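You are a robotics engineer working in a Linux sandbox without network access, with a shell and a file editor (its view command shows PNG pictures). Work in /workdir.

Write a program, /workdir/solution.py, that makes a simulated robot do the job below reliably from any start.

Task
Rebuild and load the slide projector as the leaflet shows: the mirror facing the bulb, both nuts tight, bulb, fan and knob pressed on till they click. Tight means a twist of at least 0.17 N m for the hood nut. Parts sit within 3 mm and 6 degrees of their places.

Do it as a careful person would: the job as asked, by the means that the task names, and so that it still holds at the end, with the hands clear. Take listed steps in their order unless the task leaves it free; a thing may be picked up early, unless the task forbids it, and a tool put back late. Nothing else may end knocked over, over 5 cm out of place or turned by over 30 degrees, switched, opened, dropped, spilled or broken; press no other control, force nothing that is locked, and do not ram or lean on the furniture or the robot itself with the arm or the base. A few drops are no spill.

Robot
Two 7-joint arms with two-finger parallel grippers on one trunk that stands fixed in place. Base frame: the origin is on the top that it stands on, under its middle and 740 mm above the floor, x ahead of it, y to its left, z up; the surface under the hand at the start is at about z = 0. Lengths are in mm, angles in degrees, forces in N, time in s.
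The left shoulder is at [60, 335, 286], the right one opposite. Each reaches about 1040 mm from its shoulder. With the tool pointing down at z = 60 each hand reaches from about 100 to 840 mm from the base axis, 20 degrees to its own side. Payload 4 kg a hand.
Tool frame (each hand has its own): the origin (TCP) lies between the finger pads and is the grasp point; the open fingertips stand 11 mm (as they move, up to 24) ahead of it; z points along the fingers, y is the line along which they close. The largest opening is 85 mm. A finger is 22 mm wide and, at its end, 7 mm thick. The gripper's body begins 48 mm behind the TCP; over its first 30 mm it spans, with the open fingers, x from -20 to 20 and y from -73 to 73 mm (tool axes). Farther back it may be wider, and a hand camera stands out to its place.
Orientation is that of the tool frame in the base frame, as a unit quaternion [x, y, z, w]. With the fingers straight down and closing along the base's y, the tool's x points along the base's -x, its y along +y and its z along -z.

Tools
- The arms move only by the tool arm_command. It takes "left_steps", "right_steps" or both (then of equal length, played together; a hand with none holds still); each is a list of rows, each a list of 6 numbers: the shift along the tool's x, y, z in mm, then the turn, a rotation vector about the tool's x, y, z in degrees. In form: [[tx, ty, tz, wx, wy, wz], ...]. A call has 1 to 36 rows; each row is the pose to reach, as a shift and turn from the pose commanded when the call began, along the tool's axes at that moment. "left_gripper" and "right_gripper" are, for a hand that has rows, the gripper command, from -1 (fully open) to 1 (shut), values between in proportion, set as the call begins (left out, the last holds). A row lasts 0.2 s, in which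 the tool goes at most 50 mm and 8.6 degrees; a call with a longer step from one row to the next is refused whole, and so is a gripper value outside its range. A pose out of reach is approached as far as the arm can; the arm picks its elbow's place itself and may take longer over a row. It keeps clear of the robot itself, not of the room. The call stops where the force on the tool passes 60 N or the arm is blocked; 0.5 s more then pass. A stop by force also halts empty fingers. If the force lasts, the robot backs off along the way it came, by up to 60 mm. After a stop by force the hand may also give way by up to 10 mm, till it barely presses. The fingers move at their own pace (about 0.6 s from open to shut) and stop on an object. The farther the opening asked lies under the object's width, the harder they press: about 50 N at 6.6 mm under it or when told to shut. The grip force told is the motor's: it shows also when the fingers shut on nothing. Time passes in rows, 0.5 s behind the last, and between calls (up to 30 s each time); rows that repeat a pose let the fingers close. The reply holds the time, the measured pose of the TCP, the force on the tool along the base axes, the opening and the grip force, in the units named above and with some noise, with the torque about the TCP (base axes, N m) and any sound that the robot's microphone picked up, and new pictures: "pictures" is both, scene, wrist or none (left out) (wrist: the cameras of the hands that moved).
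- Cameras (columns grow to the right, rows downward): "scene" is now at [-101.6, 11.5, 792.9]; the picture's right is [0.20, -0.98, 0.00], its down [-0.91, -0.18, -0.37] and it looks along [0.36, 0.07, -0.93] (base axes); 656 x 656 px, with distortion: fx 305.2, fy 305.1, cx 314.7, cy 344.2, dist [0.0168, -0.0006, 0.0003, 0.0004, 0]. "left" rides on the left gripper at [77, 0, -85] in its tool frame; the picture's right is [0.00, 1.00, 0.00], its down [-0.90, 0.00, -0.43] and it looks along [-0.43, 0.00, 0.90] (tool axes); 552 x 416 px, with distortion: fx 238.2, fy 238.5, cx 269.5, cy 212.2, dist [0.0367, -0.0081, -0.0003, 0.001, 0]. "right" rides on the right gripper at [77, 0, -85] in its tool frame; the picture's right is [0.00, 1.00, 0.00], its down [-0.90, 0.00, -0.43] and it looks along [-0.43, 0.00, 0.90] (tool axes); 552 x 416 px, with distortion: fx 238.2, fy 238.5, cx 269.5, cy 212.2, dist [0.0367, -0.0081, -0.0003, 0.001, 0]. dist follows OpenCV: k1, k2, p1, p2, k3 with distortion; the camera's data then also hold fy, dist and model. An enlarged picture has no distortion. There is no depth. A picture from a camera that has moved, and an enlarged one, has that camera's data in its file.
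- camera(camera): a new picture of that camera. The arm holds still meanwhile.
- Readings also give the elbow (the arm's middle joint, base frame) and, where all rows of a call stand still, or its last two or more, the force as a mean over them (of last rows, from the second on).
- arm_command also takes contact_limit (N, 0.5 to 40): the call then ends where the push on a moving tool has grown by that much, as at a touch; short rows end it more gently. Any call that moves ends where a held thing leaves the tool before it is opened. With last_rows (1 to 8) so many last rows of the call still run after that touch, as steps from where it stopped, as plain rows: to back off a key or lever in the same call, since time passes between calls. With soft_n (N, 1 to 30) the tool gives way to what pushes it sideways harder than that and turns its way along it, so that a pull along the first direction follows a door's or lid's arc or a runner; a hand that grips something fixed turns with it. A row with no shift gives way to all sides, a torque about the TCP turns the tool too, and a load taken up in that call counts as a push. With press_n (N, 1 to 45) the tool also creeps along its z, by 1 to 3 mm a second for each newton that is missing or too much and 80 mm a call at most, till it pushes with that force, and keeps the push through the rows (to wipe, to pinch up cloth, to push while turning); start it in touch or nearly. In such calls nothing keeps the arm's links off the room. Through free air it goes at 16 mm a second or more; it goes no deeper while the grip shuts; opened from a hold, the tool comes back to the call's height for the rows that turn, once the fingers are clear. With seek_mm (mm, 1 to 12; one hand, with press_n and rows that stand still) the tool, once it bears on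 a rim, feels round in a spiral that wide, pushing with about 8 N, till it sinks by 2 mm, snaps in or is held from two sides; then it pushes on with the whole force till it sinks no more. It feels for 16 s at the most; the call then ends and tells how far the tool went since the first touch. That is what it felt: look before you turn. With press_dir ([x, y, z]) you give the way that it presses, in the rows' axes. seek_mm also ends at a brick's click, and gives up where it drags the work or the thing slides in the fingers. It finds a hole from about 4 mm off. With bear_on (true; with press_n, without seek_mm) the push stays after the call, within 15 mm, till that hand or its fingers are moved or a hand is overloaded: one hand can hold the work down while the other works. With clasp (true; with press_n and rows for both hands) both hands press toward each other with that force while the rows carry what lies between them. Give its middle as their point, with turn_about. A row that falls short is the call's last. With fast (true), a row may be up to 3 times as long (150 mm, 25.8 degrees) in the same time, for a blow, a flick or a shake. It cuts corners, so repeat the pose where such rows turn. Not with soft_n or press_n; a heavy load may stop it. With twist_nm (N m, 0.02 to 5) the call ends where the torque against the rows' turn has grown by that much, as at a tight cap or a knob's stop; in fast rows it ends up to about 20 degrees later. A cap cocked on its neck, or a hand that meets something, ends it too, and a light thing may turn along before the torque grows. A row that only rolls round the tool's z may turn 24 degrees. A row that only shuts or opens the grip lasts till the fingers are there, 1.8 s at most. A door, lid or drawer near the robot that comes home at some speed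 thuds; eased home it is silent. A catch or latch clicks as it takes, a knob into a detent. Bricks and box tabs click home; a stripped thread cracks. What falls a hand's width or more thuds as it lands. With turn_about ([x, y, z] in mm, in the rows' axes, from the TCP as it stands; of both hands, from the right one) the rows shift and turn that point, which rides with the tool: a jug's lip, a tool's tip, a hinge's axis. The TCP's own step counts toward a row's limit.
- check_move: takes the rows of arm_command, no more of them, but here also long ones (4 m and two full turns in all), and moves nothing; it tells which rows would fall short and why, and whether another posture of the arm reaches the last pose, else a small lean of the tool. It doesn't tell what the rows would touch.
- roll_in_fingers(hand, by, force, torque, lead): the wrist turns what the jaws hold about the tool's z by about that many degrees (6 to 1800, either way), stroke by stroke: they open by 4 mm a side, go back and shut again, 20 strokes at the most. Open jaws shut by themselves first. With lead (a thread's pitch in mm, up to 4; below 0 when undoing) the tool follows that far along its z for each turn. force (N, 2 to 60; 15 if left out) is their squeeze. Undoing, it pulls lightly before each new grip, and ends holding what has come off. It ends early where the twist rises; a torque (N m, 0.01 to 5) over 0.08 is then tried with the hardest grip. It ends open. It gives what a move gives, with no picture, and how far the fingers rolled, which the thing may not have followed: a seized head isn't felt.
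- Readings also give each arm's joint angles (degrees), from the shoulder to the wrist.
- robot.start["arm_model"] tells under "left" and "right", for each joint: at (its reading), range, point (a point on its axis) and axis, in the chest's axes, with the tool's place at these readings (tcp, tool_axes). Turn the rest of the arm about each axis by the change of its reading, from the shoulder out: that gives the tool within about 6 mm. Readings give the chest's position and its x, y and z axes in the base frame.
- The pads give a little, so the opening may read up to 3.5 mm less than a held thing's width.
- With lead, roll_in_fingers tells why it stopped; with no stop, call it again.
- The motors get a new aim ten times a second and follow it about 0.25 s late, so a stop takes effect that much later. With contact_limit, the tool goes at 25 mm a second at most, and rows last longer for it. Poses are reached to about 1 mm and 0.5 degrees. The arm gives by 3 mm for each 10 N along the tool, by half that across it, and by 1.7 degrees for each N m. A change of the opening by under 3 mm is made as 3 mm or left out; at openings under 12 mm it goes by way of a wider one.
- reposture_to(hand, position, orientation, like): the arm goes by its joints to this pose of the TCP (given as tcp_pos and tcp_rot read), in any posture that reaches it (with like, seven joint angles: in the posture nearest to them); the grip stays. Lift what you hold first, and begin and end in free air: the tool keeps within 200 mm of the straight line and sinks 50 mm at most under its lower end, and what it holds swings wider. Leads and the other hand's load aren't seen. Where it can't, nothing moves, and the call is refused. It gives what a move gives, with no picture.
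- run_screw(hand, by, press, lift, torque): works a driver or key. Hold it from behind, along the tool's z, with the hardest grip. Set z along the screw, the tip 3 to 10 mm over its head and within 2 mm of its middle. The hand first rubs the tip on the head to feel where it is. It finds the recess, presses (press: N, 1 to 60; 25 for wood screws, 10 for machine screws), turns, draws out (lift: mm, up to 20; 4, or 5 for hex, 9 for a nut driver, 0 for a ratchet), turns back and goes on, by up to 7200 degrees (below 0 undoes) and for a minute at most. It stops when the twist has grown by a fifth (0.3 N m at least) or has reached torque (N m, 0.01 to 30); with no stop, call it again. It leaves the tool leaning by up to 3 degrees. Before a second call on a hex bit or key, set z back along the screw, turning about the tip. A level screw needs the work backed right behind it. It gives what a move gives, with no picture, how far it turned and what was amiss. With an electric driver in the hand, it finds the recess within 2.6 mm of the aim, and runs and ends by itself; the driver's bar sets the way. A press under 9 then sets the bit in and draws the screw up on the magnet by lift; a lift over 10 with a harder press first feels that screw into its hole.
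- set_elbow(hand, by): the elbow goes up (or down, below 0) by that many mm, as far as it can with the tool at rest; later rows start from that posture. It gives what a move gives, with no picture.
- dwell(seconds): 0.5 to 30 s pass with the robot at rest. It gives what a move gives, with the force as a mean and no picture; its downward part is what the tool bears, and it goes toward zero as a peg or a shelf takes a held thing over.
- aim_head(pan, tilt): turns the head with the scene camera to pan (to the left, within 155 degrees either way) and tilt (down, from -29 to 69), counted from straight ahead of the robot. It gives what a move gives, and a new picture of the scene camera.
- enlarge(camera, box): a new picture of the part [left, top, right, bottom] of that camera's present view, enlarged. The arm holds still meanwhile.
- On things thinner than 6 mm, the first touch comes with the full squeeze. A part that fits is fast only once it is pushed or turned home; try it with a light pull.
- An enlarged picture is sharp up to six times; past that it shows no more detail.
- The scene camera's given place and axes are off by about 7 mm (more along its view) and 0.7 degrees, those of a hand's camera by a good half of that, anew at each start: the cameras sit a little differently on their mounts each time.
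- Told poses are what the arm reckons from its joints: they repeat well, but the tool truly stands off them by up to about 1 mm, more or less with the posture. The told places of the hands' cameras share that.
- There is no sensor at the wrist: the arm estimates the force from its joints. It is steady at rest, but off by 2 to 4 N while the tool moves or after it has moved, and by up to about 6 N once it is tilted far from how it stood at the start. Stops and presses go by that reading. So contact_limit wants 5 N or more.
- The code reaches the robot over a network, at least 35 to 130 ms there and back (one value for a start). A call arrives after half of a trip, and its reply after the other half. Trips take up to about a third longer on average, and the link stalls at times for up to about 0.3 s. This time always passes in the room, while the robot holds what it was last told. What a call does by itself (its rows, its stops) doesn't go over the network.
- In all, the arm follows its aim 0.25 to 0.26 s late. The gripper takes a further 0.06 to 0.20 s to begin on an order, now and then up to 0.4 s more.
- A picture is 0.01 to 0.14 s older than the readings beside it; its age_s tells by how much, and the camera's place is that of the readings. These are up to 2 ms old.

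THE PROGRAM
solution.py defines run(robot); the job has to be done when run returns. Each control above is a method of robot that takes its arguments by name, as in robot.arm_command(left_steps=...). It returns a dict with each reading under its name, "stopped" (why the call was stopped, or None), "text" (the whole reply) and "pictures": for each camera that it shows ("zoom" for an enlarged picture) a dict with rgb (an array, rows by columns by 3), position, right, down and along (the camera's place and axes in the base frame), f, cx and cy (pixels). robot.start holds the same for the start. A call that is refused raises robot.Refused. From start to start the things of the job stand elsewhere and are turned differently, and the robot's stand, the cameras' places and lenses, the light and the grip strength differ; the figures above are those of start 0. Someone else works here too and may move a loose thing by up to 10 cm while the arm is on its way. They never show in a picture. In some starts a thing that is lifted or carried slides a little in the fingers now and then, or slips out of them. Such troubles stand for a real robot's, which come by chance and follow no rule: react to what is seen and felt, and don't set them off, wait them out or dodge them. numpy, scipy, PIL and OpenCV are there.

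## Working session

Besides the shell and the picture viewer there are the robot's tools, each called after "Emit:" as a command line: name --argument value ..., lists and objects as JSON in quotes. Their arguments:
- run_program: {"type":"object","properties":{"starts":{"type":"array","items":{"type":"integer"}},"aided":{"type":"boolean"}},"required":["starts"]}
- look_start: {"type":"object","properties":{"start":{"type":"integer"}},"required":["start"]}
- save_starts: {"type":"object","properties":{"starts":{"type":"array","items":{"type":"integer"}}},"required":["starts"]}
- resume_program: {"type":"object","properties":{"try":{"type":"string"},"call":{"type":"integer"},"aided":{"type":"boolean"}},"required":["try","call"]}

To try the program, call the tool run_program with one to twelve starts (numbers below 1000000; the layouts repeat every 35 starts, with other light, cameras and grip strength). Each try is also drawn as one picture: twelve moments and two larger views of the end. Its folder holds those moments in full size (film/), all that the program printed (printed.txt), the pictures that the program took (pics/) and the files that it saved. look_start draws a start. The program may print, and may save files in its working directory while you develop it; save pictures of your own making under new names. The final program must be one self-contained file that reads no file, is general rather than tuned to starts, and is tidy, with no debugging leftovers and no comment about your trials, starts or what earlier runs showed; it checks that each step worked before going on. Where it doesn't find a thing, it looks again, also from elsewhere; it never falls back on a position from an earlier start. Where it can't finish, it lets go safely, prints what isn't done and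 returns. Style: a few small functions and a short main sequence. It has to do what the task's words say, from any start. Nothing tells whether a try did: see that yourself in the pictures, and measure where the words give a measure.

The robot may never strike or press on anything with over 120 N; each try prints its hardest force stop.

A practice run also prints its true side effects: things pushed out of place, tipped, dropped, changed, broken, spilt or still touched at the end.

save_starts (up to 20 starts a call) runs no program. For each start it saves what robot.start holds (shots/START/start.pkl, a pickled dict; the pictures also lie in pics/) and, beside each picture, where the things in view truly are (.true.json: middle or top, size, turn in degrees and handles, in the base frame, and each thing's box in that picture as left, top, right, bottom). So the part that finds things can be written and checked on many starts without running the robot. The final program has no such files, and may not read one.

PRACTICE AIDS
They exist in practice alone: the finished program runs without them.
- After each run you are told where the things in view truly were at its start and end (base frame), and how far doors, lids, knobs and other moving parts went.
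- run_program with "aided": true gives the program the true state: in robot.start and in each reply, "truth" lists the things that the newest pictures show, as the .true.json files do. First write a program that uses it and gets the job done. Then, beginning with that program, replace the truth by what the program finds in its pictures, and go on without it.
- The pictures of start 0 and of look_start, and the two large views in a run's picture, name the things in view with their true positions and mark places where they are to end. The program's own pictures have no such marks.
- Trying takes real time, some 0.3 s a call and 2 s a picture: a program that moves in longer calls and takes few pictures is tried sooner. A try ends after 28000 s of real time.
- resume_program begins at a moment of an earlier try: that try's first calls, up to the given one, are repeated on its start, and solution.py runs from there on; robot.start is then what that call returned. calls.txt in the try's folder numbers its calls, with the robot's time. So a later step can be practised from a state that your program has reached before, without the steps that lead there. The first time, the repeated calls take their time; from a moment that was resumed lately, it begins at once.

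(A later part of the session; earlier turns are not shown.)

```bash
cd /workdir && cat src/a_geo.py src/b_shapes.py
```

```text
"""Rebuild and load the slide projector. Lengths are in mm, angles in degrees, poses 4 x 4 matrices."""
import itertools
from functools import cached_property, lru_cache

import cv2
import numpy as np
from numpy.linalg import inv, norm
from scipy.optimize import linear_sum_assignment
from scipy.spatial.transform import Rotation


class Trouble(Exception):
    """A step did not go as planned."""


# ---------------------------------------------------------------- poses

def shift(x=0, y=0, z=0):
    T = np.eye(4)
    T[:3, 3] = x, y, z
    return T


def twist(v):
    """The pose with shift v[:3] and rotation vector v[3:]."""
    T = shift(*v[:3])
    T[:3, :3] = cv2.Rodrigues(np.radians(np.array(v[3:], float)))[0]
    return T


def untwist(T):
    return np.r_[T[:3, 3], Rotation.from_matrix(T[:3, :3]).as_rotvec(degrees=True)]


def turn(x=0, y=0, z=0):
    return twist([0, 0, 0, x, y, z])


def at(point, T=np.eye(4)):
    """The orientation of T, placed at point."""
    T = T.copy()
    T[:3, 3] = point
    return T


def apply(T, points):
    return np.asarray(points) @ T[:3, :3].T + T[:3, 3]


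def down(yaw=0, tilt=0):
    """The tool pointing down, turned by yaw and leaning by tilt about its closing line."""
    return turn(z=yaw) @ turn(y=180 + tilt)


UPPER_ARM, FOREARM, HAND = 421, 314.4, 309.5


def shoulder(side):
    return np.array([60, 335 * side, 286])


def wrist(side, T):
    """The way from the shoulder to the wrist for the tool at T."""
    return T[:3, 3] - HAND * T[:3, 2] - shoulder(side)


def joints(side, T):
    """The joint angles that reach T with the elbow up."""
    x, y, z = wrist(side, T)
    span = np.clip(norm([x, y, z]), 120, 735)
    heading = np.degrees(np.arctan2(y, x))
    bend = 180 - np.degrees(np.arccos((UPPER_ARM ** 2 + FOREARM ** 2 - span ** 2) / (2 * UPPER_ARM * FOREARM)))
    lift = np.degrees(np.arctan2(norm([x, y]), z) - np.arccos((UPPER_ARM ** 2 + span ** 2 - FOREARM ** 2) / (2 * UPPER_ARM * span)))
    R = inv(turn(z=heading) @ turn(y=lift + bend)) @ T @ turn(z=180)
    a, b, c = np.degrees([np.arctan2(R[1, 2], R[0, 2]), np.arccos(np.clip(R[2, 2], -1, 1)), np.arctan2(R[2, 1], -R[2, 0])])
    return np.array([-side * heading, lift, 0, bend, side * a, b, side * c])


def tool_pose(side, q):
    """The tool's pose at joint angles q."""
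    elbow = shift(*shoulder(side)) @ turn(z=-side * q[0]) @ turn(y=q[1]) @ shift(z=UPPER_ARM) @ turn(z=side * q[2])
    return (elbow @ turn(y=q[3]) @ shift(z=FOREARM) @ turn(z=side * q[4]) @ turn(y=q[5])
            @ turn(z=side * q[6] + 180) @ shift(z=HAND))


# ---------------------------------------------------------------- shapes

class Shape:
    """Painted quads, with the edges between them and the normals on both sides of each edge."""

    def __init__(self, *arrays):
        self.quads, self.normals, self.paints, self.edges, self.sides, self.marked = self.arrays = arrays

    def __add__(self, other):
        return union([self, other])

    def moved(self, T):
        R = T[:3, :3].T
        return Shape(apply(T, self.quads), self.normals @ R, self.paints, apply(T, self.edges), self.sides @ R, self.marked)

    @cached_property
    def corners(self):
        """The outermost points."""
        points = self.quads.reshape(-1, 3)
        return np.unique(points[(points @ np.transpose(list(itertools.product((-1, 0, 1), repeat=3)))).argmax(0)], axis=0)

    def painted(self, paint):
        return Shape(self.quads, self.normals, np.full(len(self.paints), paint), *self.arrays[3:])

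    def scatter(self, count=None, gap=None):
        """Points spread over the surface, with their normals and paints."""
        a, b, c, d = self.quads.transpose(1, 0, 2)
        area = np.cumsum(norm(np.cross(c - a, d - b), axis=1) / 2)
        count = count or int(area[-1] / gap ** 2)
        face = np.searchsorted(area, (np.arange(count) + .5) / count * area[-1])
        u, v = (np.arange(count) * [[.7548777], [.5698403]] % 1)[..., None]
        points = (a[face] * (1 - u) + b[face] * u) * (1 - v) + (d[face] * (1 - u) + c[face] * u) * v
        return points, self.normals[face], self.paints[face]


def union(shapes):
    return Shape(*map(np.concatenate, zip(*(shape.arrays for shape in shapes))))


def skin(rings, paints):
    """The surface over a stack of rings of points, with one paint or one for each band."""
    rings = np.array(rings, float)
    ahead = np.roll(rings, -1, 1)
    quads = np.stack([rings[:-1], ahead[:-1], ahead[1:], rings[1:]], 2)
    N = np.cross(quads[:, :, 2] - quads[:, :, 0], quads[:, :, 3] - quads[:, :, 1])
    N /= norm(N, axis=2, keepdims=True)
    paints = np.broadcast_to(np.array(paints.split())[:, None], N.shape[:2])
    edges = np.r_[np.stack([rings[:-1], rings[1:]], 2), np.stack([rings, ahead], 2)]
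    sides = np.r_[np.stack([np.roll(N, 1, 1), N], 2), np.stack([np.r_[N[:1], N], np.r_[N, N[-1:]]], 2)]
    marked = (sides[:, :, 0] * sides[:, :, 1]).sum(2) < .8
    marked[len(N):] |= np.r_[paints, [[''] * N.shape[1]]] != np.r_[[[''] * N.shape[1]], paints]
    real = norm(edges[:, :, 0] - edges[:, :, 1], axis=2) > 1e-3
    return Shape(quads.reshape(-1, 4, 3), N.reshape(-1, 3), paints.ravel(), edges[real], sides[real], marked[real])


def lathe(profile, paints, n=32):
    """A body of revolution about z; the profile of (radius, height) runs up the outside."""
    a = np.linspace(0, 2 * np.pi, n, endpoint=False)
    return skin([np.c_[r * np.cos(a), r * np.sin(a), z + 0 * a] for r, z in profile], paints)


def slab(x, y, profile, paints):
    """Like lathe, for a rectangle of half sizes x and y; the profile gives (inset, height)."""
    corners = np.array([[1, 1], [-1, 1], [-1, -1], [1, -1]])
    return skin([np.c_[corners * np.maximum([x - inset, y - inset], 0) * (inset < 99), [z] * 4] for inset, z in profile], paints)


def block(x0, x1, y0, y1, z0, z1, paint):
    return slab((x1 - x0) / 2, (y1 - y0) / 2, [(99, z0), (0, z0), (0, z1), (99, z1)], paint).moved(shift((x0 + x1) / 2, (y0 + y1) / 2))


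def ridge(x0, x1, y0, y1, z0, z1, bevels, paint):
    """A block without a bottom, whose top is bevelled at its (x0, x1, y0, y1) sides."""
    foot = np.array([x0, x1, y0, y1], float)
    top = foot + np.multiply(bevels, [1, -1, 1, -1])
    levels = (foot, z0), (foot, z1 - 1.6 * max(bevels)), (top, z1), (np.repeat([x0 + x1, y0 + y1], 2) / 2, z1)
    return skin([np.c_[r[[1, 0, 0, 1]], r[[3, 3, 2, 2]], [z] * 4] for r, z in levels], paint)


def twice(shape):
    return shape + shape.moved(turn(z=180))


def tray(length, width, height, slots, gap, paint):
    """Side walls and the dividers between slots, for a rack or the magazine."""
    ends = np.r_[-length, np.repeat(slots, 2) + np.tile([-gap, gap], len(slots)), length].reshape(-1, 2)
    dividers = union(ridge(a, b, 3 - width, width - 3, 0, height, (2, 2, 0, 0), paint) for a, b in ends)
    return dividers + twice(ridge(-length, length, width - 3, width, 0, height, (0, 0, 1.8, 0), paint))


def plate(thickness, size, paint, back, front):
    """A square frame that stands across x, with a flat pane on each face."""
    t, s = thickness / 2, size / 2
    return (block(-s, s, -s, s, -t, t, paint) + back.moved(turn(x=180) @ shift(z=t + .05))
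            + front.moved(shift(z=t + .05))).moved(turn(y=90))


def disc(radius, paint):
    return lathe([(radius, 0), (0, 0)], paint, 24)


def patch(x, y, paint):
    return slab(x, y, [(0, 0), (99, 0)], paint)


ALONG_X = turn(y=90)
AXIS = 40
FAN_SHAFT, SOCKET, KNOB_SHAFT, FRAME = (-116, AXIS), (-49, AXIS), (99, -55), (-36, -56)
STUDS = (-135, 74), (15, 3)
OPTIC_SLOTS = -77, -21, 3, 27
SLIDE_SLOTS = np.arange(-45, 46, 18)

SHAFT = lathe([(8, 40), (8, 44), (3, 44), (3, 54), (2, 55), (0, 55)], 'grey grey steel steel steel', 20)
POSTS = twice(ridge(-6.43, 6.43, 23.5, 26.57, 40, 60, (0, 0, 1.2, 0), 'steel')
              + ridge(3.35, 6.43, 19.5, 23.5, 40, 60, (1.2, 0, 0, 0), 'steel')
              + ridge(-6.43, -3.35, 19.5, 23.5, 40, 60, (0, 1.2, 0, 0), 'steel'))
BASE = slab(150, 95, [(0, 1), (0, 36.5), (.9, 38.7), (2.2, 39.7), (4, 40), (99, 40)], 'beige')
FITTINGS = union([
    SHAFT.moved(shift(*FAN_SHAFT)), SHAFT.moved(shift(*KNOB_SHAFT)),
    lathe([(11, 40), (11, 48), (6.25, 48), (6.25, 40), (0, 40)], 'white white any any').moved(shift(*SOCKET)),
    *(POSTS.moved(shift(x, AXIS)) for x in OPTIC_SLOTS),
    *(lathe([(2.8, 40), (2.8, 114), (2, 115), (0, 115)], 'steel', 16).moved(shift(*stud)) for stud in STUDS),
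    block(49, 55, 10, 22, 40, 94, 'grey'), block(49, 55, 58, 70, 40, 94, 'grey'),
    block(49, 55, 22, 58, 79, 94, 'grey'), block(49, 55, 22, 58, 40, 51, 'grey'),
    lathe([(20.45, 73.1), (25.2, 73.1), (25.2, 109.2), (20.45, 109.2), (20.45, 73.1)], 'grey').moved(shift(0, AXIS, 65) @ ALONG_X),
    slab(59.8, 33.2, [(0, 40), (0, 48), (2.5, 48), (4, 46.5), (4, 40)], 'grey').moved(shift(*FRAME))])

FAN = lathe([(0, 0), (22, 0), (22, 3), (8, 3), (8, 31), (7, 32), (0, 32)], 'orange') + union(
    block(8, 21.5, -.7, .7, 3, 15, 'orange').moved(turn(z=45 * i)) for i in range(8))
BULB = lathe([(0, 0), (4, 0), (6, 2), (6, 14), (9, 18), (9, 42), (7, 46), (0, 46)], 'steel steel steel cream cream cream cream')
KNOB = lathe([(0, 0), (14, 0), (14, 16.5), (12.5, 18), (10, 18), (0, 18)], 'black black black black steel')
NUT = lathe([(3.3, 0), (7, 0), (7, 4), (12.3, 4), (12.3, 14), (3.3, 14), (3.3, 0)], 'brass brass brass brass brass any')
LENS = lathe([(0, -35), (18.5, -35), (20, -33.5), (20, 9), (23.45, 9), (23.45, 34), (22.45, 35), (17.8, 35), (0, 35)],
             'steel steel steel black black black black any').moved(ALONG_X)
HOOD_HOLES = union(disc(3.8, 'black').moved(shift(*hole, 62.05)) for hole in ((-81.5, 34), (68.5, -37)))
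HOOD = union([
    block(-94.75, 94.75, -47.1, 47.1, 59, 62, 'grey'), block(-94.75, -91.75, -44.1, 44.1, 0, 59, 'grey'),
    block(-94.75, 94.75, 44.1, 47.1, 0, 59, 'grey'), block(-94.75, 94.75, -47.1, -44.1, 0, 59, 'grey'),
    slab(30, 12, [(0, 62), (0, 80), (99, 80)], 'any white'),
    *(patch(1.75, 8.4, 'black').moved(shift(6.75 * i - 23.6, 0, 80.05)) for i in range(8)),
    HOOD_HOLES])
MAGAZINE = tray(55, 28.55, 25.7, SLIDE_SLOTS, 1.9, 'pale') + union(
    patch(3.5, 25.5, 'black').moved(shift(x, 0, 25)) for x in SLIDE_SLOTS)
SLIDES = {colour: plate(3, 50, colour, patch(12, 18, 'any'), patch(12, 18, 'any'))
          for colour in ('white', 'blue', 'yellow', 'green', 'red', 'orange')}
MIRROR = plate(6, 46, 'red', disc(18, 'black'), disc(18, 'any'))
FILTER = plate(6, 46, 'green', disc(18, 'any'), disc(18, 'any'))
CONDENSER = plate(6, 46, 'black', disc(18, 'any'), disc(18, 'any'))
SLIDE_RACK_SLOTS, OPTIC_RACK_SLOTS = np.arange(-80, 81, 32), np.arange(-54, 55, 36)
SLIDE_RACK = tray(93.7, 28.5, 20, SLIDE_RACK_SLOTS, 1.9, 'wood')
OPTIC_RACK = tray(73.5, 26.5, 20, OPTIC_RACK_SLOTS, 3.4, 'wood')
STAND = lathe([(22, 0), (22, 5), (12, 5), (12, 14), (6, 14), (0, 14)], 'wood wood wood wood any')
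CRADLE = block(-30.7, 30.7, -23.7, 23.7, 0, 4, 'wood') + union(block(-30.7, 5, y, y + 8, 4, 14, 'wood') for y in (-23.7, 15.7))
LEAFLET = slab(1.5, 212, [(0, z) for z in np.linspace(0, 302, 16)], 'paper').moved(turn(y=30)) + block(3, 200, -212, 212, 0, 2, 'paper')
MAST = -25, 0
TRUNK = union([lathe([(50, 0), (50, 75), (0, 75)], 'any', 16), block(-60, 45, -30, 30, 75, 130, 'any'),
               lathe([(25, 130), (25, 700)], 'any', 8).moved(shift(*MAST)),
               *(lathe([(48, 0), (52, 330), (0, 330)], 'any', 16).moved(shift(60, y)) for y in (-335, 335))])


def fingertip(opening):
    """How far the fingers end ahead of the TCP."""
    return np.interp(opening, [0, 25, 45, 60, 75, 85], [24, 24, 22, 19, 15, 11])


def hand_boxes(opening):
    """Boxes round the fingers, gripper, camera and wrist in the tool frame, as x0, x1, y0, y1, z0, z1."""
    h, tip = opening / 2, fingertip(opening)
    finger = [(-11, 11, h, h + 7, tip - 38, tip), (-7.5, 7.5, h + 7, h + 13, tip - 40, tip - 6),
              (-18, 18, h, h + 31, tip - 55, tip - 38), (-20, 20, 0, 62 + h / 3, -90, tip - 47)]
    return np.array(finger + [(a, b, -d, -c, e, f) for a, b, c, d, e, f in finger]
                    + [(-46, 46, -46, 46, -350, -85), (-57, 98, -18, 18, -117, -80), (0, 80, -45, 45, -165, -135)])


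@lru_cache
def hand_points(opening):
    """Points all over the hand in the tool frame, close-set on the fingers."""
    boxes = [block(*box, 'any') for box in hand_boxes(opening)]
    return np.vstack([np.r_[box.corners, box.scatter(gap=2.5 if box.corners[:, 2].max() > -22 else 7)[0]] for box in boxes])


class Relief:
    """How high a shape stands over the table, in cells of 1 mm, with margins of several widths round it."""
    CORNER, SIZE, MARGINS = (-300, -1000), (1300, 2000), (1, 3, 8, 15)

    def __init__(self, shape):
        heights = np.zeros(self.SIZE[::-1], np.float32)
        tops = shape.quads[..., 2].max(1)
        for i in np.argsort(tops):
            cv2.fillConvexPoly(heights, np.int32((shape.quads[i, :, :2] - self.CORNER) * 16), float(tops[i]), shift=4)
        self.heights = {margin: cv2.dilate(heights, cv2.getStructuringElement(cv2.MORPH_ELLIPSE, (2 * margin + 1,) * 2))
                        for margin in self.MARGINS}

    def under(self, points, margin):
        x, y = np.clip(points[:, :2] - self.CORNER + .5, 0, np.subtract(self.SIZE, 1)).astype(int).T
        return self.heights[margin][y, x]

    def clearance(self, points, margin):
        return (points[:, 2] - self.under(points, margin)).min()
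```

```bash
cd /workdir && cat src/c_vision.py
```

```text
# ---------------------------------------------------------------- pictures

CAMERA = shift(77, 0, -85) @ turn(y=-25.55) @ turn(z=90)
RANDOM = np.random.default_rng(0)
PAINTS = {  # mean and spread of brightness, warmth and greenness, counted from the blue mat's
    'any': (0, 99, 0, 99, 0, 99), 'mat': (-.1, .5, 0, .1, 0, .04),
    'beige': (.15, .4, .5, .06, .03, .03), 'paper': (.2, .6, .45, .08, .02, .04),
    'grey': (-.35, .35, .31, .06, -.01, .03), 'pale': (0, .3, .32, .06, 0, .03), 'black': (-1.1, .45, .35, .2, -.01, .05),
    'white': (.3, .45, .44, .12, 0, .04), 'cream': (.5, .3, .47, .08, .03, .03), 'steel': (.25, .55, .37, .12, 0, .03),
    'wood': (-.4, .45, 1, .17, .04, .05), 'brass': (0, .8, 1.3, .55, .3, .14), 'orange': (-.5, .6, 1.8, .35, .03, .1),
    'green': (-.6, .6, .45, .25, .38, .16), 'red': (-.6, .6, 1.35, .25, -.28, .12),
    'blue': (-.5, .6, -.4, .25, -.08, .08), 'yellow': (-.2, .6, 1.7, .35, .42, .14), 'glare': (.85, .3, .45, .2, .05, .08)}


def paint_numbers(paints):
    return np.array([list(PAINTS).index(paint) for paint in paints], int)


def tones(rgb):
    """Brightness, warmth and greenness of colours."""
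    return np.log(rgb + 6) @ np.float32([[1 / 3, 1, -.5], [1 / 3, 0, 1], [1 / 3, -1, -.5]])


def mat_tone(pictures):
    """The tone of the mat, the bluest thing in pictures of the table."""
    seen = np.vstack([tones(picture.rgb[::8, ::8]).reshape(-1, 3) for picture in pictures])
    return np.median(seen[seen[:, 1] < np.percentile(seen[:, 1], 35)], 0)


class Picture:
    """An enlarged picture of a hand camera, with the state of the hand that carried it."""

    def __init__(self, data, arm):
        self.arm, self.f, self.centre = arm, data['f'], np.array([data['cx'], data['cy']])
        self.rgb = cv2.GaussianBlur(data['rgb'].astype(np.float32), (0, 0), .8)
        axes = np.eye(4)
        axes[:3, :3] = Rotation.from_matrix(np.transpose([data['right'], data['down'], data['along']])).as_matrix()
        self.tool = at(arm.pose[:3, 3], axes @ inv(CAMERA))
        self.fingers = union(block(*box, 'any') for box in hand_boxes(arm.opening)[[0, 1, 2, 4, 5, 6]] + [-1, 1] * 3)
        self.expect([])

    @property
    def view(self):
        """From the base frame to the camera's."""
        return inv(self.tool @ self.arm.eye)

    @cached_property
    def fits(self):
        """How well each paint fits each pixel, from 0 to 1."""
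        seen = tones(self.rgb) - self.arm.mat
        fits = {name: np.exp(-np.square((seen - np.float32(paint[::2])) / np.float32(paint[1::2])) @ np.float32([.3] * 3))
                for name, paint in PAINTS.items()}
        fits['brass'] = np.maximum(fits['brass'], .8 * fits['glare'])
        return np.array(list(fits.values()), np.float16)

    def explained(self, row, column):
        return self.fits[self.paint[row, column], row, column]

    def pixels(self, points):
        return points[..., :2] / np.maximum(points[..., 2:], 1) * self.f + self.centre

    def inside(self, pixels):
        height, width = self.rgb.shape[:2]
        return (pixels[..., 0] > 2) & (pixels[..., 1] > 2) & (pixels[..., 0] < width - 3) & (pixels[..., 1] < height - 3)

    def lookup(self, points):
        """The rows and columns of points in the camera's frame, and whether they are in free sight."""
        pixels = self.pixels(points)
        inside = self.inside(pixels)
        column, row = np.moveaxis((pixels * inside[..., None] + .5).astype(int), -1, 0)
        return row, column, inside & (points[..., 2] < self.depth[row, column] + 2)

    def expect(self, shapes):
        """Draw the depth and the paint that the fingers and these shapes in the base frame should show."""
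        size = np.array(self.rgb.shape[1::-1])
        self.depth, self.paint = np.full(size[::-1], 1e4, np.float32), np.zeros(size[::-1], int)
        seen = union([self.fingers.moved(self.tool), *shapes]).moved(self.view)
        corners, distance = self.pixels(seen.quads), (seen.normals * seen.quads[:, 0]).sum(1)
        low, high = np.clip(corners.min(1), 0, size).astype(int), np.clip(corners.max(1) + 2, 0, size).astype(int)
        for i in np.flatnonzero((distance < -.1) & (high > low).all(1) & (seen.quads[..., 2].min(1) > 5)):
            area = np.s_[low[i, 1]:high[i, 1], low[i, 0]:high[i, 0]]
            row, column = np.ogrid[area]
            slope = seen.normals[i] @ [[1, 0, -self.centre[0]], [0, 1, -self.centre[1]], [0, 0, self.f]]
            depth = distance[i] * self.f / np.minimum(slope[0] * column + slope[1] * row + slope[2], -1e-6)
            mask = cv2.fillConvexPoly(np.zeros(depth.shape, np.uint8), np.int32((corners[i] - low[i]) * 16), 1, shift=4)
            mask = (mask > 0) & (depth < self.depth[area])
            self.depth[area][mask], self.paint[area][mask] = depth[mask], list(PAINTS).index(seen.paints[i])


def hidden(points, shape):
    """Which points the shape hides from a camera at the origin."""
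    depth = (shape.normals * shape.quads[:, 0]).sum(1)
    quads, normals, depth = shape.quads[depth < 0], shape.normals[depth < 0], depth[depth < 0]
    behind = (1 - depth / np.minimum(points @ normals.T, -1e-9)) * norm(points, axis=1)[:, None] > .4
    for i in range(4):
        behind &= points @ np.cross(quads[:, i], quads[:, i - 3]).T <= 1e-7
    return behind.any(1)


def outline(picture, shape, T):
    """Points on the edges of shape that show when it is at T in the camera's frame, and the normals there."""
    seen = shape.moved(T)
    front = (seen.sides * seen.edges[:, :1]).sum(2) < 0
    shows = (front[:, 0] != front[:, 1]) | (front[:, 0] & shape.marked)
    edges = seen.edges[shows & (seen.edges[:, :, 2].min(1) > 20)]
    ends = picture.pixels(edges)
    run = ends[:, 1] - ends[:, 0]
    length = np.r_[0, np.cumsum(norm(run, axis=1))]
    marks = np.arange(2, length[-1], 5)
    edge = np.searchsorted(length, marks) - 1
    share = ((marks - length[edge]) / np.diff(length)[edge])[:, None]
    points = edges[edge, 0] * (1 - share) + edges[edge, 1] * share
    keep = np.flatnonzero(picture.lookup(points)[2])
    keep = keep[~hidden(points[keep], seen)]
    run = run[edge[keep]]
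    return apply(inv(T), points[keep]), run[:, ::-1] * [1, -1] / norm(run, axis=1, keepdims=True)


def nearest_edges(picture, pixels, across, reach):
    """How far across from each pixel the picture has an edge, and how clear that edge is."""
    steps = np.arange(-reach - 1.5, reach + 1.6, .5)
    line = pixels[:, None] + across[:, None] * steps[:, None]
    along = across[:, None, ::-1] * [1.5, -1.5]
    colours = sum(cv2.remap(picture.rgb, (line + k * along).astype(np.float32), None, cv2.INTER_LINEAR,
                            borderMode=cv2.BORDER_REPLICATE) for k in (-1, 0, 1)) / 3
    slope = norm(colours[:, 4:] - colours[:, :-4], axis=2)
    before, here, after = slope[:, :-2], slope[:, 1:-1], slope[:, 2:]
    merit = (here > before) * (here >= after) * np.sqrt(here) * np.exp(-(steps[3:-3] / reach) ** 2)
    best = np.arange(len(pixels)), merit.argmax(1)
    offset = steps[3:-3][best[1]] + .25 * (before - after)[best] / np.minimum((before - 2 * here + after)[best], -1e-6)
    return offset, np.clip((here[best] - 5) / 12, 0, 1) * (merit[best] > 0)


def align(shape, pictures, place, spread, reaches):
    """Fit the edges of shape to the pictures.

    place(x, picture) is the shape's pose in the camera's frame, for parameters x that lie within about
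    spread of zero. reaches are the distances in mm to look for edges, round by round. Gives x, its
    covariance and the share of the outline that was found.
    """
    x, prior = np.zeros(len(spread)), np.diag(1. / np.square(spread))
    for reach in reaches:
        rows = []
        for picture in pictures:
            points, across = outline(picture, shape, place(x, picture))
            if len(points):
                seen = apply(place(x, picture), points)
                pixels = picture.pixels(seen)
                span = np.clip(reach * picture.f / np.median(seen[:, 2]), 2, 30)
                slopes = [((picture.pixels(apply(place(x + step, picture), points)) - pixels) * across).sum(1) * 1e3
                          for step in np.eye(len(x)) * 1e-3]
                rows.append(np.c_[(*slopes, *nearest_edges(picture, pixels, across, span), [span] * len(points))])
        if not rows:
            return x, inv(prior), 0
        rows = np.vstack(rows)
        J, (offset, clear, span), step = rows[:, :-3], rows[:, -3:].T, 0 * x
        for k in range(8):
            weight = clear / (1 + ((offset - J @ step) / (span * (.25 + .5 ** (k + 1)))) ** 2) ** 2 / 4
            certainty = J.T @ (J * weight[:, None]) + prior
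            step = np.linalg.solve(certainty, J.T @ (weight * offset) - prior @ x)
        x = x + step
    return x, inv(certainty), (clear * (abs(offset - J @ step) < span / 2)).sum() / (len(clear) + 8)


def likeness(shape, poses, pictures, count, exact=False):
    """For each pose, how much better the shape there explains the pictures' colours than what was expected."""
    points, normals, paints = shape.scatter(count)
    points, normals, paints = (a[paints != 'any'] for a in (np.float32(points), np.float32(normals), paints))
    paints = paint_numbers(paints)
    gain, weight = np.zeros((2, len(poses)))
    for picture in pictures:
        T = np.float32(picture.view @ poses)
        near = np.flatnonzero(picture.inside(picture.pixels(T[:, :3, :3] @ points.mean(0) + T[:, :3, 3])) | (len(T) < 999))
        R = T[near, :3, :3].transpose(0, 2, 1)
        seen = points @ R + T[near, None, :3, 3]
        row, column, free = picture.lookup(seen)
        if exact:
            free &= [~hidden(S, shape.moved(U)) for S, U in zip(seen, T)]
        facing = np.maximum(-(normals @ R * seen).sum(2) / seen[..., 2], 0) * free
        better = (picture.fits[paints, row, column] - picture.explained(row, column)) * (picture.paint[row, column] > 0)
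        gain[near] += (facing * better).sum(1)
        weight[near] += facing.sum(1)
    return gain / (weight + .05 * len(points))


def spill(shape, poses, pictures):
    """For each pose, how much of what lies just outside the shape's outline is not as expected."""
    compass = np.array([(np.cos(a), np.sin(a)) for a in np.arange(.1, 6.3, np.pi / 6)])
    odd, total = np.zeros((2, len(poses)))
    for picture in pictures:
        T = picture.view @ poses
        seen = shape.corners @ T[:, :3, :3].transpose(0, 2, 1) + T[:, None, :3, 3]
        rim = np.take_along_axis(seen, (picture.pixels(seen) @ compass.T).argmax(1)[..., None], 1)
        row, column, free = picture.lookup(rim + np.c_[compass * 4, [0] * len(compass)])
        odd += (free * (1 - picture.explained(row, column))).sum(1)
        total += free.sum(1)
    return (odd + 1) / (total + 2)


def jitter(poses, middle, spread):
    """The poses, shifted and turned at random about the shape's middle along the base's axes."""
    steps = RANDOM.normal(size=(len(poses), 6)) * spread
    R = Rotation.from_rotvec(steps[:, 3:], degrees=True).as_matrix() @ poses[:, :3, :3]
    poses = poses.copy()
    poses[:, :3, 3] += steps[:, :3] + (poses[:, :3, :3] - R) @ middle
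    poses[:, :3, :3] = R
    return poses


def distinct(poses, rating, middle, gap, count):
    """The best poses, leaving out near copies of better ones."""
    places, best, left = poses[:, :3, :3] @ middle + poses[:, :3, 3], [], np.argsort(-rating)
    while len(left) and len(best) < count:
        best.append(left[0])
        turned = norm(poses[left, :3, :3] - poses[left[0], :3, :3], axis=(1, 2)) > 1
        left = left[turned | (norm(places[left] - places[left[0]], axis=1) > gap)]
    return poses[best]


def search(shape, seeds, pictures, spread):
    """The likeliest few poses of shape, bred from the seeds by steps of about spread."""
    middle = shape.corners.mean(0)
    for count, keep in ((16, 15000), (80, 900)):
        if len(seeds) > keep:
            parts = np.array_split(seeds, len(seeds) // 9999 + 1)
            seeds = seeds[np.argsort(-np.concatenate([likeness(shape, part, pictures, count) for part in parts]))[:keep]]

    def rate(poses):
        return likeness(shape, poses, pictures, 400) - spill(shape, poses, pictures) / 2

    poses = distinct(seeds, rate(seeds), middle, 4 * spread[0], 10)
    for scale in (1, 1, .6, .6, .3, .3, .15):
        brood = jitter(np.repeat(poses, 30, 0), middle, np.multiply(spread, scale))
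        brood[::30] = poses
        rating = rate(brood).reshape(-1, 30)
        poses = brood[np.arange(0, len(brood), 30) + rating.argmax(1)]
    return distinct(poses, rating.max(1), middle, 2 * spread[0], 4)


def vote(points, pictures, measure):
    """The mean of measure(picture, row, column) over the pictures that show each point."""
    total, count = np.zeros((2, *points.shape[:-1]))
    for picture in pictures:
        row, column, free = picture.lookup(apply(picture.view, points))
        total += free * measure(picture, row, column)
        count += free
    return total / np.maximum(count, 1)


def grid(low, high, step, z=0):
    x, y = np.meshgrid(np.arange(low[0], high[0], step), np.arange(low[1], high[1], step), indexing='ij')
    return np.stack([x, y, np.full(x.shape, z)], -1)
```

```bash
cd /workdir && cat src/d_things.py src/e_arms.py
```

```text
# ---------------------------------------------------------------- the things

class Thing:
    """Something on the table. It lies loose or rides on a base: another thing or a hand."""

    def __init__(self, name, shape, rests=(np.eye(4),), spins=(np.eye(4),), grips=(), edges=None, yaws=(0, 360), lean=.05):
        self.name, self.shape, self.rests, self.spins, self.grips = name, shape, rests, spins, grips
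        self.edges, self.yaws, self.lean = edges or shape, yaws, lean
        self.base = self.local = None

    @property
    def pose(self):
        return self.local if self.base is None else self.base.pose @ self.local

    def put(self, pose, base=None):
        self.base, self.local = base, pose if base is None or pose is None else inv(base.pose) @ pose

    def rides(self, other):
        return self is other or self.base is other or isinstance(self.base, Thing) and self.base.rides(other)


class Grip:
    """A way to hold a part: the tool's pose in the part's frame, with the fingertips depth past a point."""

    def __init__(self, point, width, depth, yaw=0, tilt=0, cost=0, drop=0):
        self.tool = shift(*point) @ down(yaw, tilt) @ shift(z=depth - fingertip(width))
        self.width, self.cost, self.drop = width, cost, drop


def grips(point, width, depth, yaws=(0,), tilts=(0, 12, -12, 25, -25), cost=0, drop=0):
    return [Grip(point, width, depth - 7 * abs(np.sin(np.radians(tilt))), yaw, tilt, cost + abs(tilt) / 10, drop)
            for yaw in yaws for tilt in tilts]


ROUND = [turn(z=a) for a in range(0, 360, 15)]
EITHER_WAY = [np.eye(4), turn(z=180)]


def slide(colour):
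    return Thing(f'{colour} slide', SLIDES[colour], spins=EITHER_WAY,
                 grips=grips((0, 0, 18), 50, 7) + grips((0, 0, 20), 3, 4, (90,), cost=3, drop=4))


def optic(name, shape, spins=EITHER_WAY):
    return Thing(name, shape, spins=spins, grips=grips((0, 0, 17), 6, 5, (90, -90)) + grips((0, 0, 16), 46, 7, (0, 180), cost=1))


class Table:
    """All that is known of the things on the table."""

    def __init__(self):
        self.trunk = Thing('trunk', TRUNK)
        self.trunk.put(np.eye(4))
        self.mat = None
        self.body = Thing('body', BASE + FITTINGS, edges=FITTINGS)
        self.leaflet = Thing('leaflet', LEAFLET, yaws=(-30, 30), lean=3)
        self.slide_rack, self.optic_rack = Thing('slide rack', SLIDE_RACK), Thing('optics rack', OPTIC_RACK)
        self.fixtures = [Thing('cradle', CRADLE), Thing('stand', STAND, yaws=(0, 1))]
        self.fan = Thing('fan', FAN, spins=ROUND[::3], yaws=(0, 45), grips=grips((0, 0, 26), 16, 8))
        self.bulb = Thing('bulb', BULB, [shift(z=9) @ turn(y=90) @ shift(z=-23)], ROUND,
                          [Grip((0, 0, 35), 18, .5, 0, tilt, abs(abs(tilt) - 45) / 10) for tilt in (45, -45, 35, -35, 55, -55)])
        self.optics = [optic('mirror', MIRROR, EITHER_WAY[:1]), optic('rear condenser', CONDENSER),
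                       optic('heat filter', FILTER), optic('front condenser', CONDENSER)]
        self.hood = Thing('hood', HOOD, grips=grips((0, 0, 73), 24, 8, (0, 180)))
        self.nuts = [Thing(f'{which} nut', NUT, spins=ROUND, yaws=(0, 1), grips=grips((0, 0, 10), 24.5, 5.5)) for which in ('rear', 'front')]
        self.knob = Thing('knob', KNOB, spins=ROUND, yaws=(0, 1), grips=grips((0, 0, 12), 28, 8))
        self.lens = Thing('lens', LENS, [shift(z=22.9) @ turn(y=-4.7)], grips=grips((23, 0, 0), 46.9, 10, (0, 180)))
        self.magazine = Thing('magazine', MAGAZINE, spins=EITHER_WAY, grips=grips((0, 0, 22), 57.1, 4, tilts=(0, 10, -10), drop=5))
        self.slides = [slide(colour) for colour in SLIDES]
        self.loose = [self.body, self.leaflet, self.hood, self.slide_rack, self.optic_rack, self.magazine,
                      *self.fixtures, self.fan, self.lens, self.bulb, *self.nuts, self.knob]
        self.racks = {self.slide_rack: (self.slides, SLIDE_RACK_SLOTS, 31), self.optic_rack: (self.optics, OPTIC_RACK_SLOTS, 29)}

    def known(self, but=()):
        return [thing for thing in (self.trunk, *self.loose, *self.optics, *self.slides)
                if thing.local is not None and not any(thing.rides(other) for other in but)]

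    def expect(self, pictures, but):
        """Let the pictures expect the mat and all known things but some."""
        shapes = [self.mat] + [thing.shape.moved(thing.pose) for thing in self.known(but)]
        for picture in pictures:
            picture.expect(shapes)

    def relief(self, but):
        return Relief(union(thing.shape.moved(thing.pose) for thing in self.known(but)))

    def measure_mat(self, pictures):
        ground = grid((-200, -900), (900, 900), 10)
        blue = vote(ground, pictures, lambda picture, row, column: picture.fits[1, row, column]) > .6
        xs, ys = ground[blue.sum(1) > 25, 0, 0], ground[0, blue.sum(0) > 15, 1]
        self.low, self.high = np.array([xs[0], ys[0]]), np.array([xs[-1], ys[-1]]) + 10
        self.mat = union(patch(25, 25, 'mat').moved(shift(*corner + [25, 25, -1]))
                         for corner in grid(self.low - 10, self.high - 20, 50).reshape(-1, 3))

    def figure(self, thing):
        """The shape that a thing shows together with what rides on it."""
        if thing in self.racks and thing.local is None:
            plates, slots, height = self.racks[thing]
            return union([thing.shape] + [plates[0].shape.painted('any').moved(shift(x, 0, height)) for x in slots])
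        return union([thing.shape] + [other.shape.moved(inv(thing.pose) @ other.pose)
                                      for other in self.known() if other is not thing and other.rides(thing)])

    def find(self, thing, pictures, low, high):
        """The merit and the pose of the best match for a thing that lies on the table between low and high."""
        self.expect(pictures, [thing])
        shape, relief, matches = self.figure(thing), self.relief([thing]), [(0, None)]
        for rest in thing.rests:
            corners = apply(rest, shape.corners)
            middle, size = corners.mean(0), np.ptp(corners[:, :2], axis=0)
            step = np.clip(size.min() / 5, 4, 20)
            spots = grid(low, high, step, middle[2]).reshape(-1, 3)
            spots = spots[relief.under(spots, 3) == 0]
            spots = spots[vote(spots, pictures, lambda picture, row, column: 1 - picture.explained(row, column)) > .25]
            angle = np.degrees(step / size.max())
            yaws = np.arange(*(thing.yaws if abs(rest[2, 2]) > .9 else (0, 360)), 2 * angle)
            seeds = np.array([turn(z=yaw) @ shift(*-middle) @ rest for yaw in yaws])[None].repeat(len(spots), 0)
            seeds[..., :3, 3] += spots[:, None]
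            if len(spots):
                poses = list(search(shape, seeds.reshape(-1, 4, 4), pictures, [step / 2, step / 2, 0, 0, 0, angle]))
                poses += [poses[0] @ inv(rest) @ turn(z=180) @ rest] * int(np.ptp(yaws) > 180)
                spread, reaches = [step, step, .3, .05, thing.lean, 6], np.geomspace(1.3 * step, 1.5, 6)
                matches += [judge(shape, pose, pictures, spread, reaches) for pose in poses]
        return max(matches, key=lambda match: match[0])

    def sort_plates(self, rack, pictures):
        """Tell by their colours which plate stands in which slot of a rack."""
        plates, slots, height = self.racks[rack]
        places = rack.pose @ np.array([shift(x, 0, height) for x in slots])
        self.expect(pictures, plates)
        rims = [patch(plate.shape.corners[:, 0].max() - .5, 20, plate.shape.paints[0]).moved(shift(z=plate.shape.corners[:, 2].max()))
                for plate in plates]
        rating = [likeness(rim, places, pictures, 40) for rim in rims]
        for plate, slot in zip(plates, linear_sum_assignment(rating, maximize=True)[1]):
            plate.put(places[slot], rack)

    def take_stock(self, pictures, things):
        """Find these things on the table, the clearest first. Gives those that are still missing."""
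        matches = {}
        for thing in things:
            matches[thing] = self.find(thing, pictures, self.low, self.high)
            if np.ptp(thing.shape.corners, axis=0).max() > 100:
                self.accept(thing, matches.pop(thing), pictures)
        while matches:
            thing = max(matches, key=lambda thing: matches[thing][0])
            if self.accept(thing, matches.pop(thing), pictures):
                for other, (_, pose) in matches.items():
                    if pose is not None and norm(pose[:3, 3] - thing.pose[:3, 3]) < 60:
                        matches[other] = self.find(other, pictures, self.low, self.high)
        return [thing for thing in things if thing.local is None]

    def accept(self, thing, match, pictures):
        merit, pose = match
        log('match', thing.name, merit, pose)  #dev
        if merit > .75:
            fresh = thing.local is None
            thing.put(pose)
            if fresh and thing in self.racks:
                self.sort_plates(thing, pictures)
        return merit > .75


def judge(shape, pose, pictures, spread, reaches):
    """Fit a shape's edges from pose on, by steps along the base's axes. Gives the match's merit and its pose."""
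    def stepped(x):
        return at(pose[:3, 3] + x[:3], turn(*x[3:]) @ pose)

    x, _, share = align(shape, pictures, lambda x, picture: picture.view @ stepped(x), spread, reaches)
    poses = stepped(x)[None]
    return share + likeness(shape, poses, pictures, 600, True)[0] - spill(shape, poses, pictures)[0] / 2, poses[0]


# ---------------------------------------------------------------- the arms

HOVER = 100


class Arm:
    """One arm, with its gripper and its camera."""

    def __init__(self, robot, name, side):
        self.robot, self.name, self.side, self.eye, self.mat = robot, name, side, CAMERA, 0
        self.rest = at([300, 600 * side, 400], down(180 + 48 * side))
        self.read(robot.start)

    def read(self, reply):
        position, rotation, self.force, self.opening, self.angles = (
            np.array(reply[f'{self.name}_{key}']) for key in ('tcp_pos', 'tcp_rot', 'force', 'opening', 'joint angles'))
        self.pose, self.reply = shift(*position), reply
        self.pose[:3, :3] = Rotation.from_quat(rotation).as_matrix()

    def call(self, control, **arguments):
        self.read(getattr(self.robot, control)(hand=self.name, **arguments))

    def reposture(self, pose):
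        self.call('reposture_to', position=pose[:3, 3].tolist(), orientation=Rotation.from_matrix(pose[:3, :3]).as_quat().tolist(),
                  like=np.clip(joints(self.side, pose), -170, 170).tolist())

    def rows(self, rows, opening=None, **options):
        """Play rows. Gives the reason if they were stopped."""
        if opening is not None:
            options[f'{self.name}_gripper'] = float(np.clip(1 - opening / 42.5, -1, 1))
        self.read(self.robot.arm_command(**{f'{self.name}_steps': np.array(rows).tolist()}, **options))
        return self.reply['stopped']

    def move(self, *poses, step=45, **options):
        """Go through poses on straight lines. Gives the reason if the arm stopped on the way."""
        path = [self.pose]
        for pose in poses:
            start, way = path[-1], untwist(inv(path[-1]) @ pose)
            count = int(max(norm(way[:3]) / step, norm(way[3:]) / 8)) + 1
            path += [start @ twist(way * (i + 1) / count) for i in range(count)]
        for i in range(0, len(path) - 1, 20):
            rows = [untwist(inv(path[i]) @ pose) for pose in path[i + 1:i + 21]]
            if self.rows(rows + rows[-1:], **options):
                return self.reply['stopped']

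    def off(self, pose):
        """How far the tool is from pose, in mm or degrees."""
        return abs(untwist(inv(pose) @ self.pose)).max()

    def reach(self, *poses, **options):
        """Like move, where nothing should be in the way."""
        if self.move(*poses, **options):
            raise Trouble(f'the {self.name} arm was stopped: {self.reply["stopped"]}')
        if self.off(poses[-1]) > 8:
            raise Trouble(f'the {self.name} arm fell short')

    def grip(self, opening):
        self.rows([np.zeros(6)] * 3, opening)

    def swing(self, goal, relief, load, **options):
        """Rise till the hand and its load are clear of all on the way, swing over to goal and come down."""
        start, end = joints(self.side, self.pose), joints(self.side, goal)
        sag = UPPER_ARM * (np.cos(np.radians(start[1])) - np.cos(np.radians(self.angles[1])))
        if sag > 50:
            self.call('set_elbow', by=float(sag - 10))
        start[6] += 360 * round((self.angles[6] - start[6]) / 360)
        path = [tool_pose(self.side, q) for q in np.linspace(start, end, int(abs(end - start).max() / 2) + 2)]
        points = np.vstack([hand_points(int(max(self.opening, options.get('opening', 0)))), *load])
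        height = max(T[2, 3] + 15 - relief.clearance(apply(T, points), 15) for T in path)
        path = [self.pose, *path[2:-2:2], goal]
        heights = np.linspace(max(height, self.pose[2, 3]), max(height, goal[2, 3]), len(path))
        path = [at([*T[:2, 3], z], T) for T, z in zip(path, heights)]
        self.reach(*path, goal, **options)

    def enlarge(self, box):
        return Picture(self.robot.enlarge(camera=self.name, box=[int(side) for side in box])['pictures']['zoom'], self)

    def look(self, points):
        """An enlarged picture that shows these points."""
        seen = apply(inv(self.pose @ self.eye), points)
        pixels = seen[:, :2] / np.maximum(seen[:, 2:], 1) * 238 + [270, 212]
        size = np.array([552, 416])
        half = size / 2 * np.clip((np.ptp(pixels, axis=0) / size).max() + .08, .25, .8)
        middle = np.clip((pixels.min(0) + pixels.max(0)) / 2, half, size - half)
        return self.enlarge([*(middle - half), *(middle + half)])

    def strain(self, tool, opening, relief, rise=130):
        """How awkward it is to lower the hand to this pose; infinite where it can't be done."""
        q, own = joints(self.side, tool), shoulder(self.side)[:2]
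        spans = [norm(wrist(self.side, shift(z=z) @ tool)) for z in (0, rise / 2, rise)]
        hand = np.linspace(*apply(tool, [[0, 0, -HAND], [0, 0, -90]])[:, :2], 10)
        links = np.r_[np.linspace(own, hand[0], 30), hand]
        room = min(norm(links - MAST, axis=1).min() - 85, norm(links - own * [1, -1], axis=1).min() - 135,
                   norm(hand - own, axis=1).min() - 120)
        if min(spans) < 252 or max(spans) > 727 or not 15 < q[5] < 114 or abs(q[6]) > 166 or room < 0:
            return np.inf
        points = apply(tool, hand_points(int(opening)))
        tight = sum(relief.clearance(points, margin) < 0 for margin in relief.MARGINS)
        return ((0, .5, 1.5, 4, np.inf)[tight] + max(abs(q[6]) - 100, 0) / 15 + abs(q[6]) / 200 + max(60 - room, 0) / 15
                + max(280 - min(spans), 0) / 30 + max(max(spans) - 670, 0) / 30)
```

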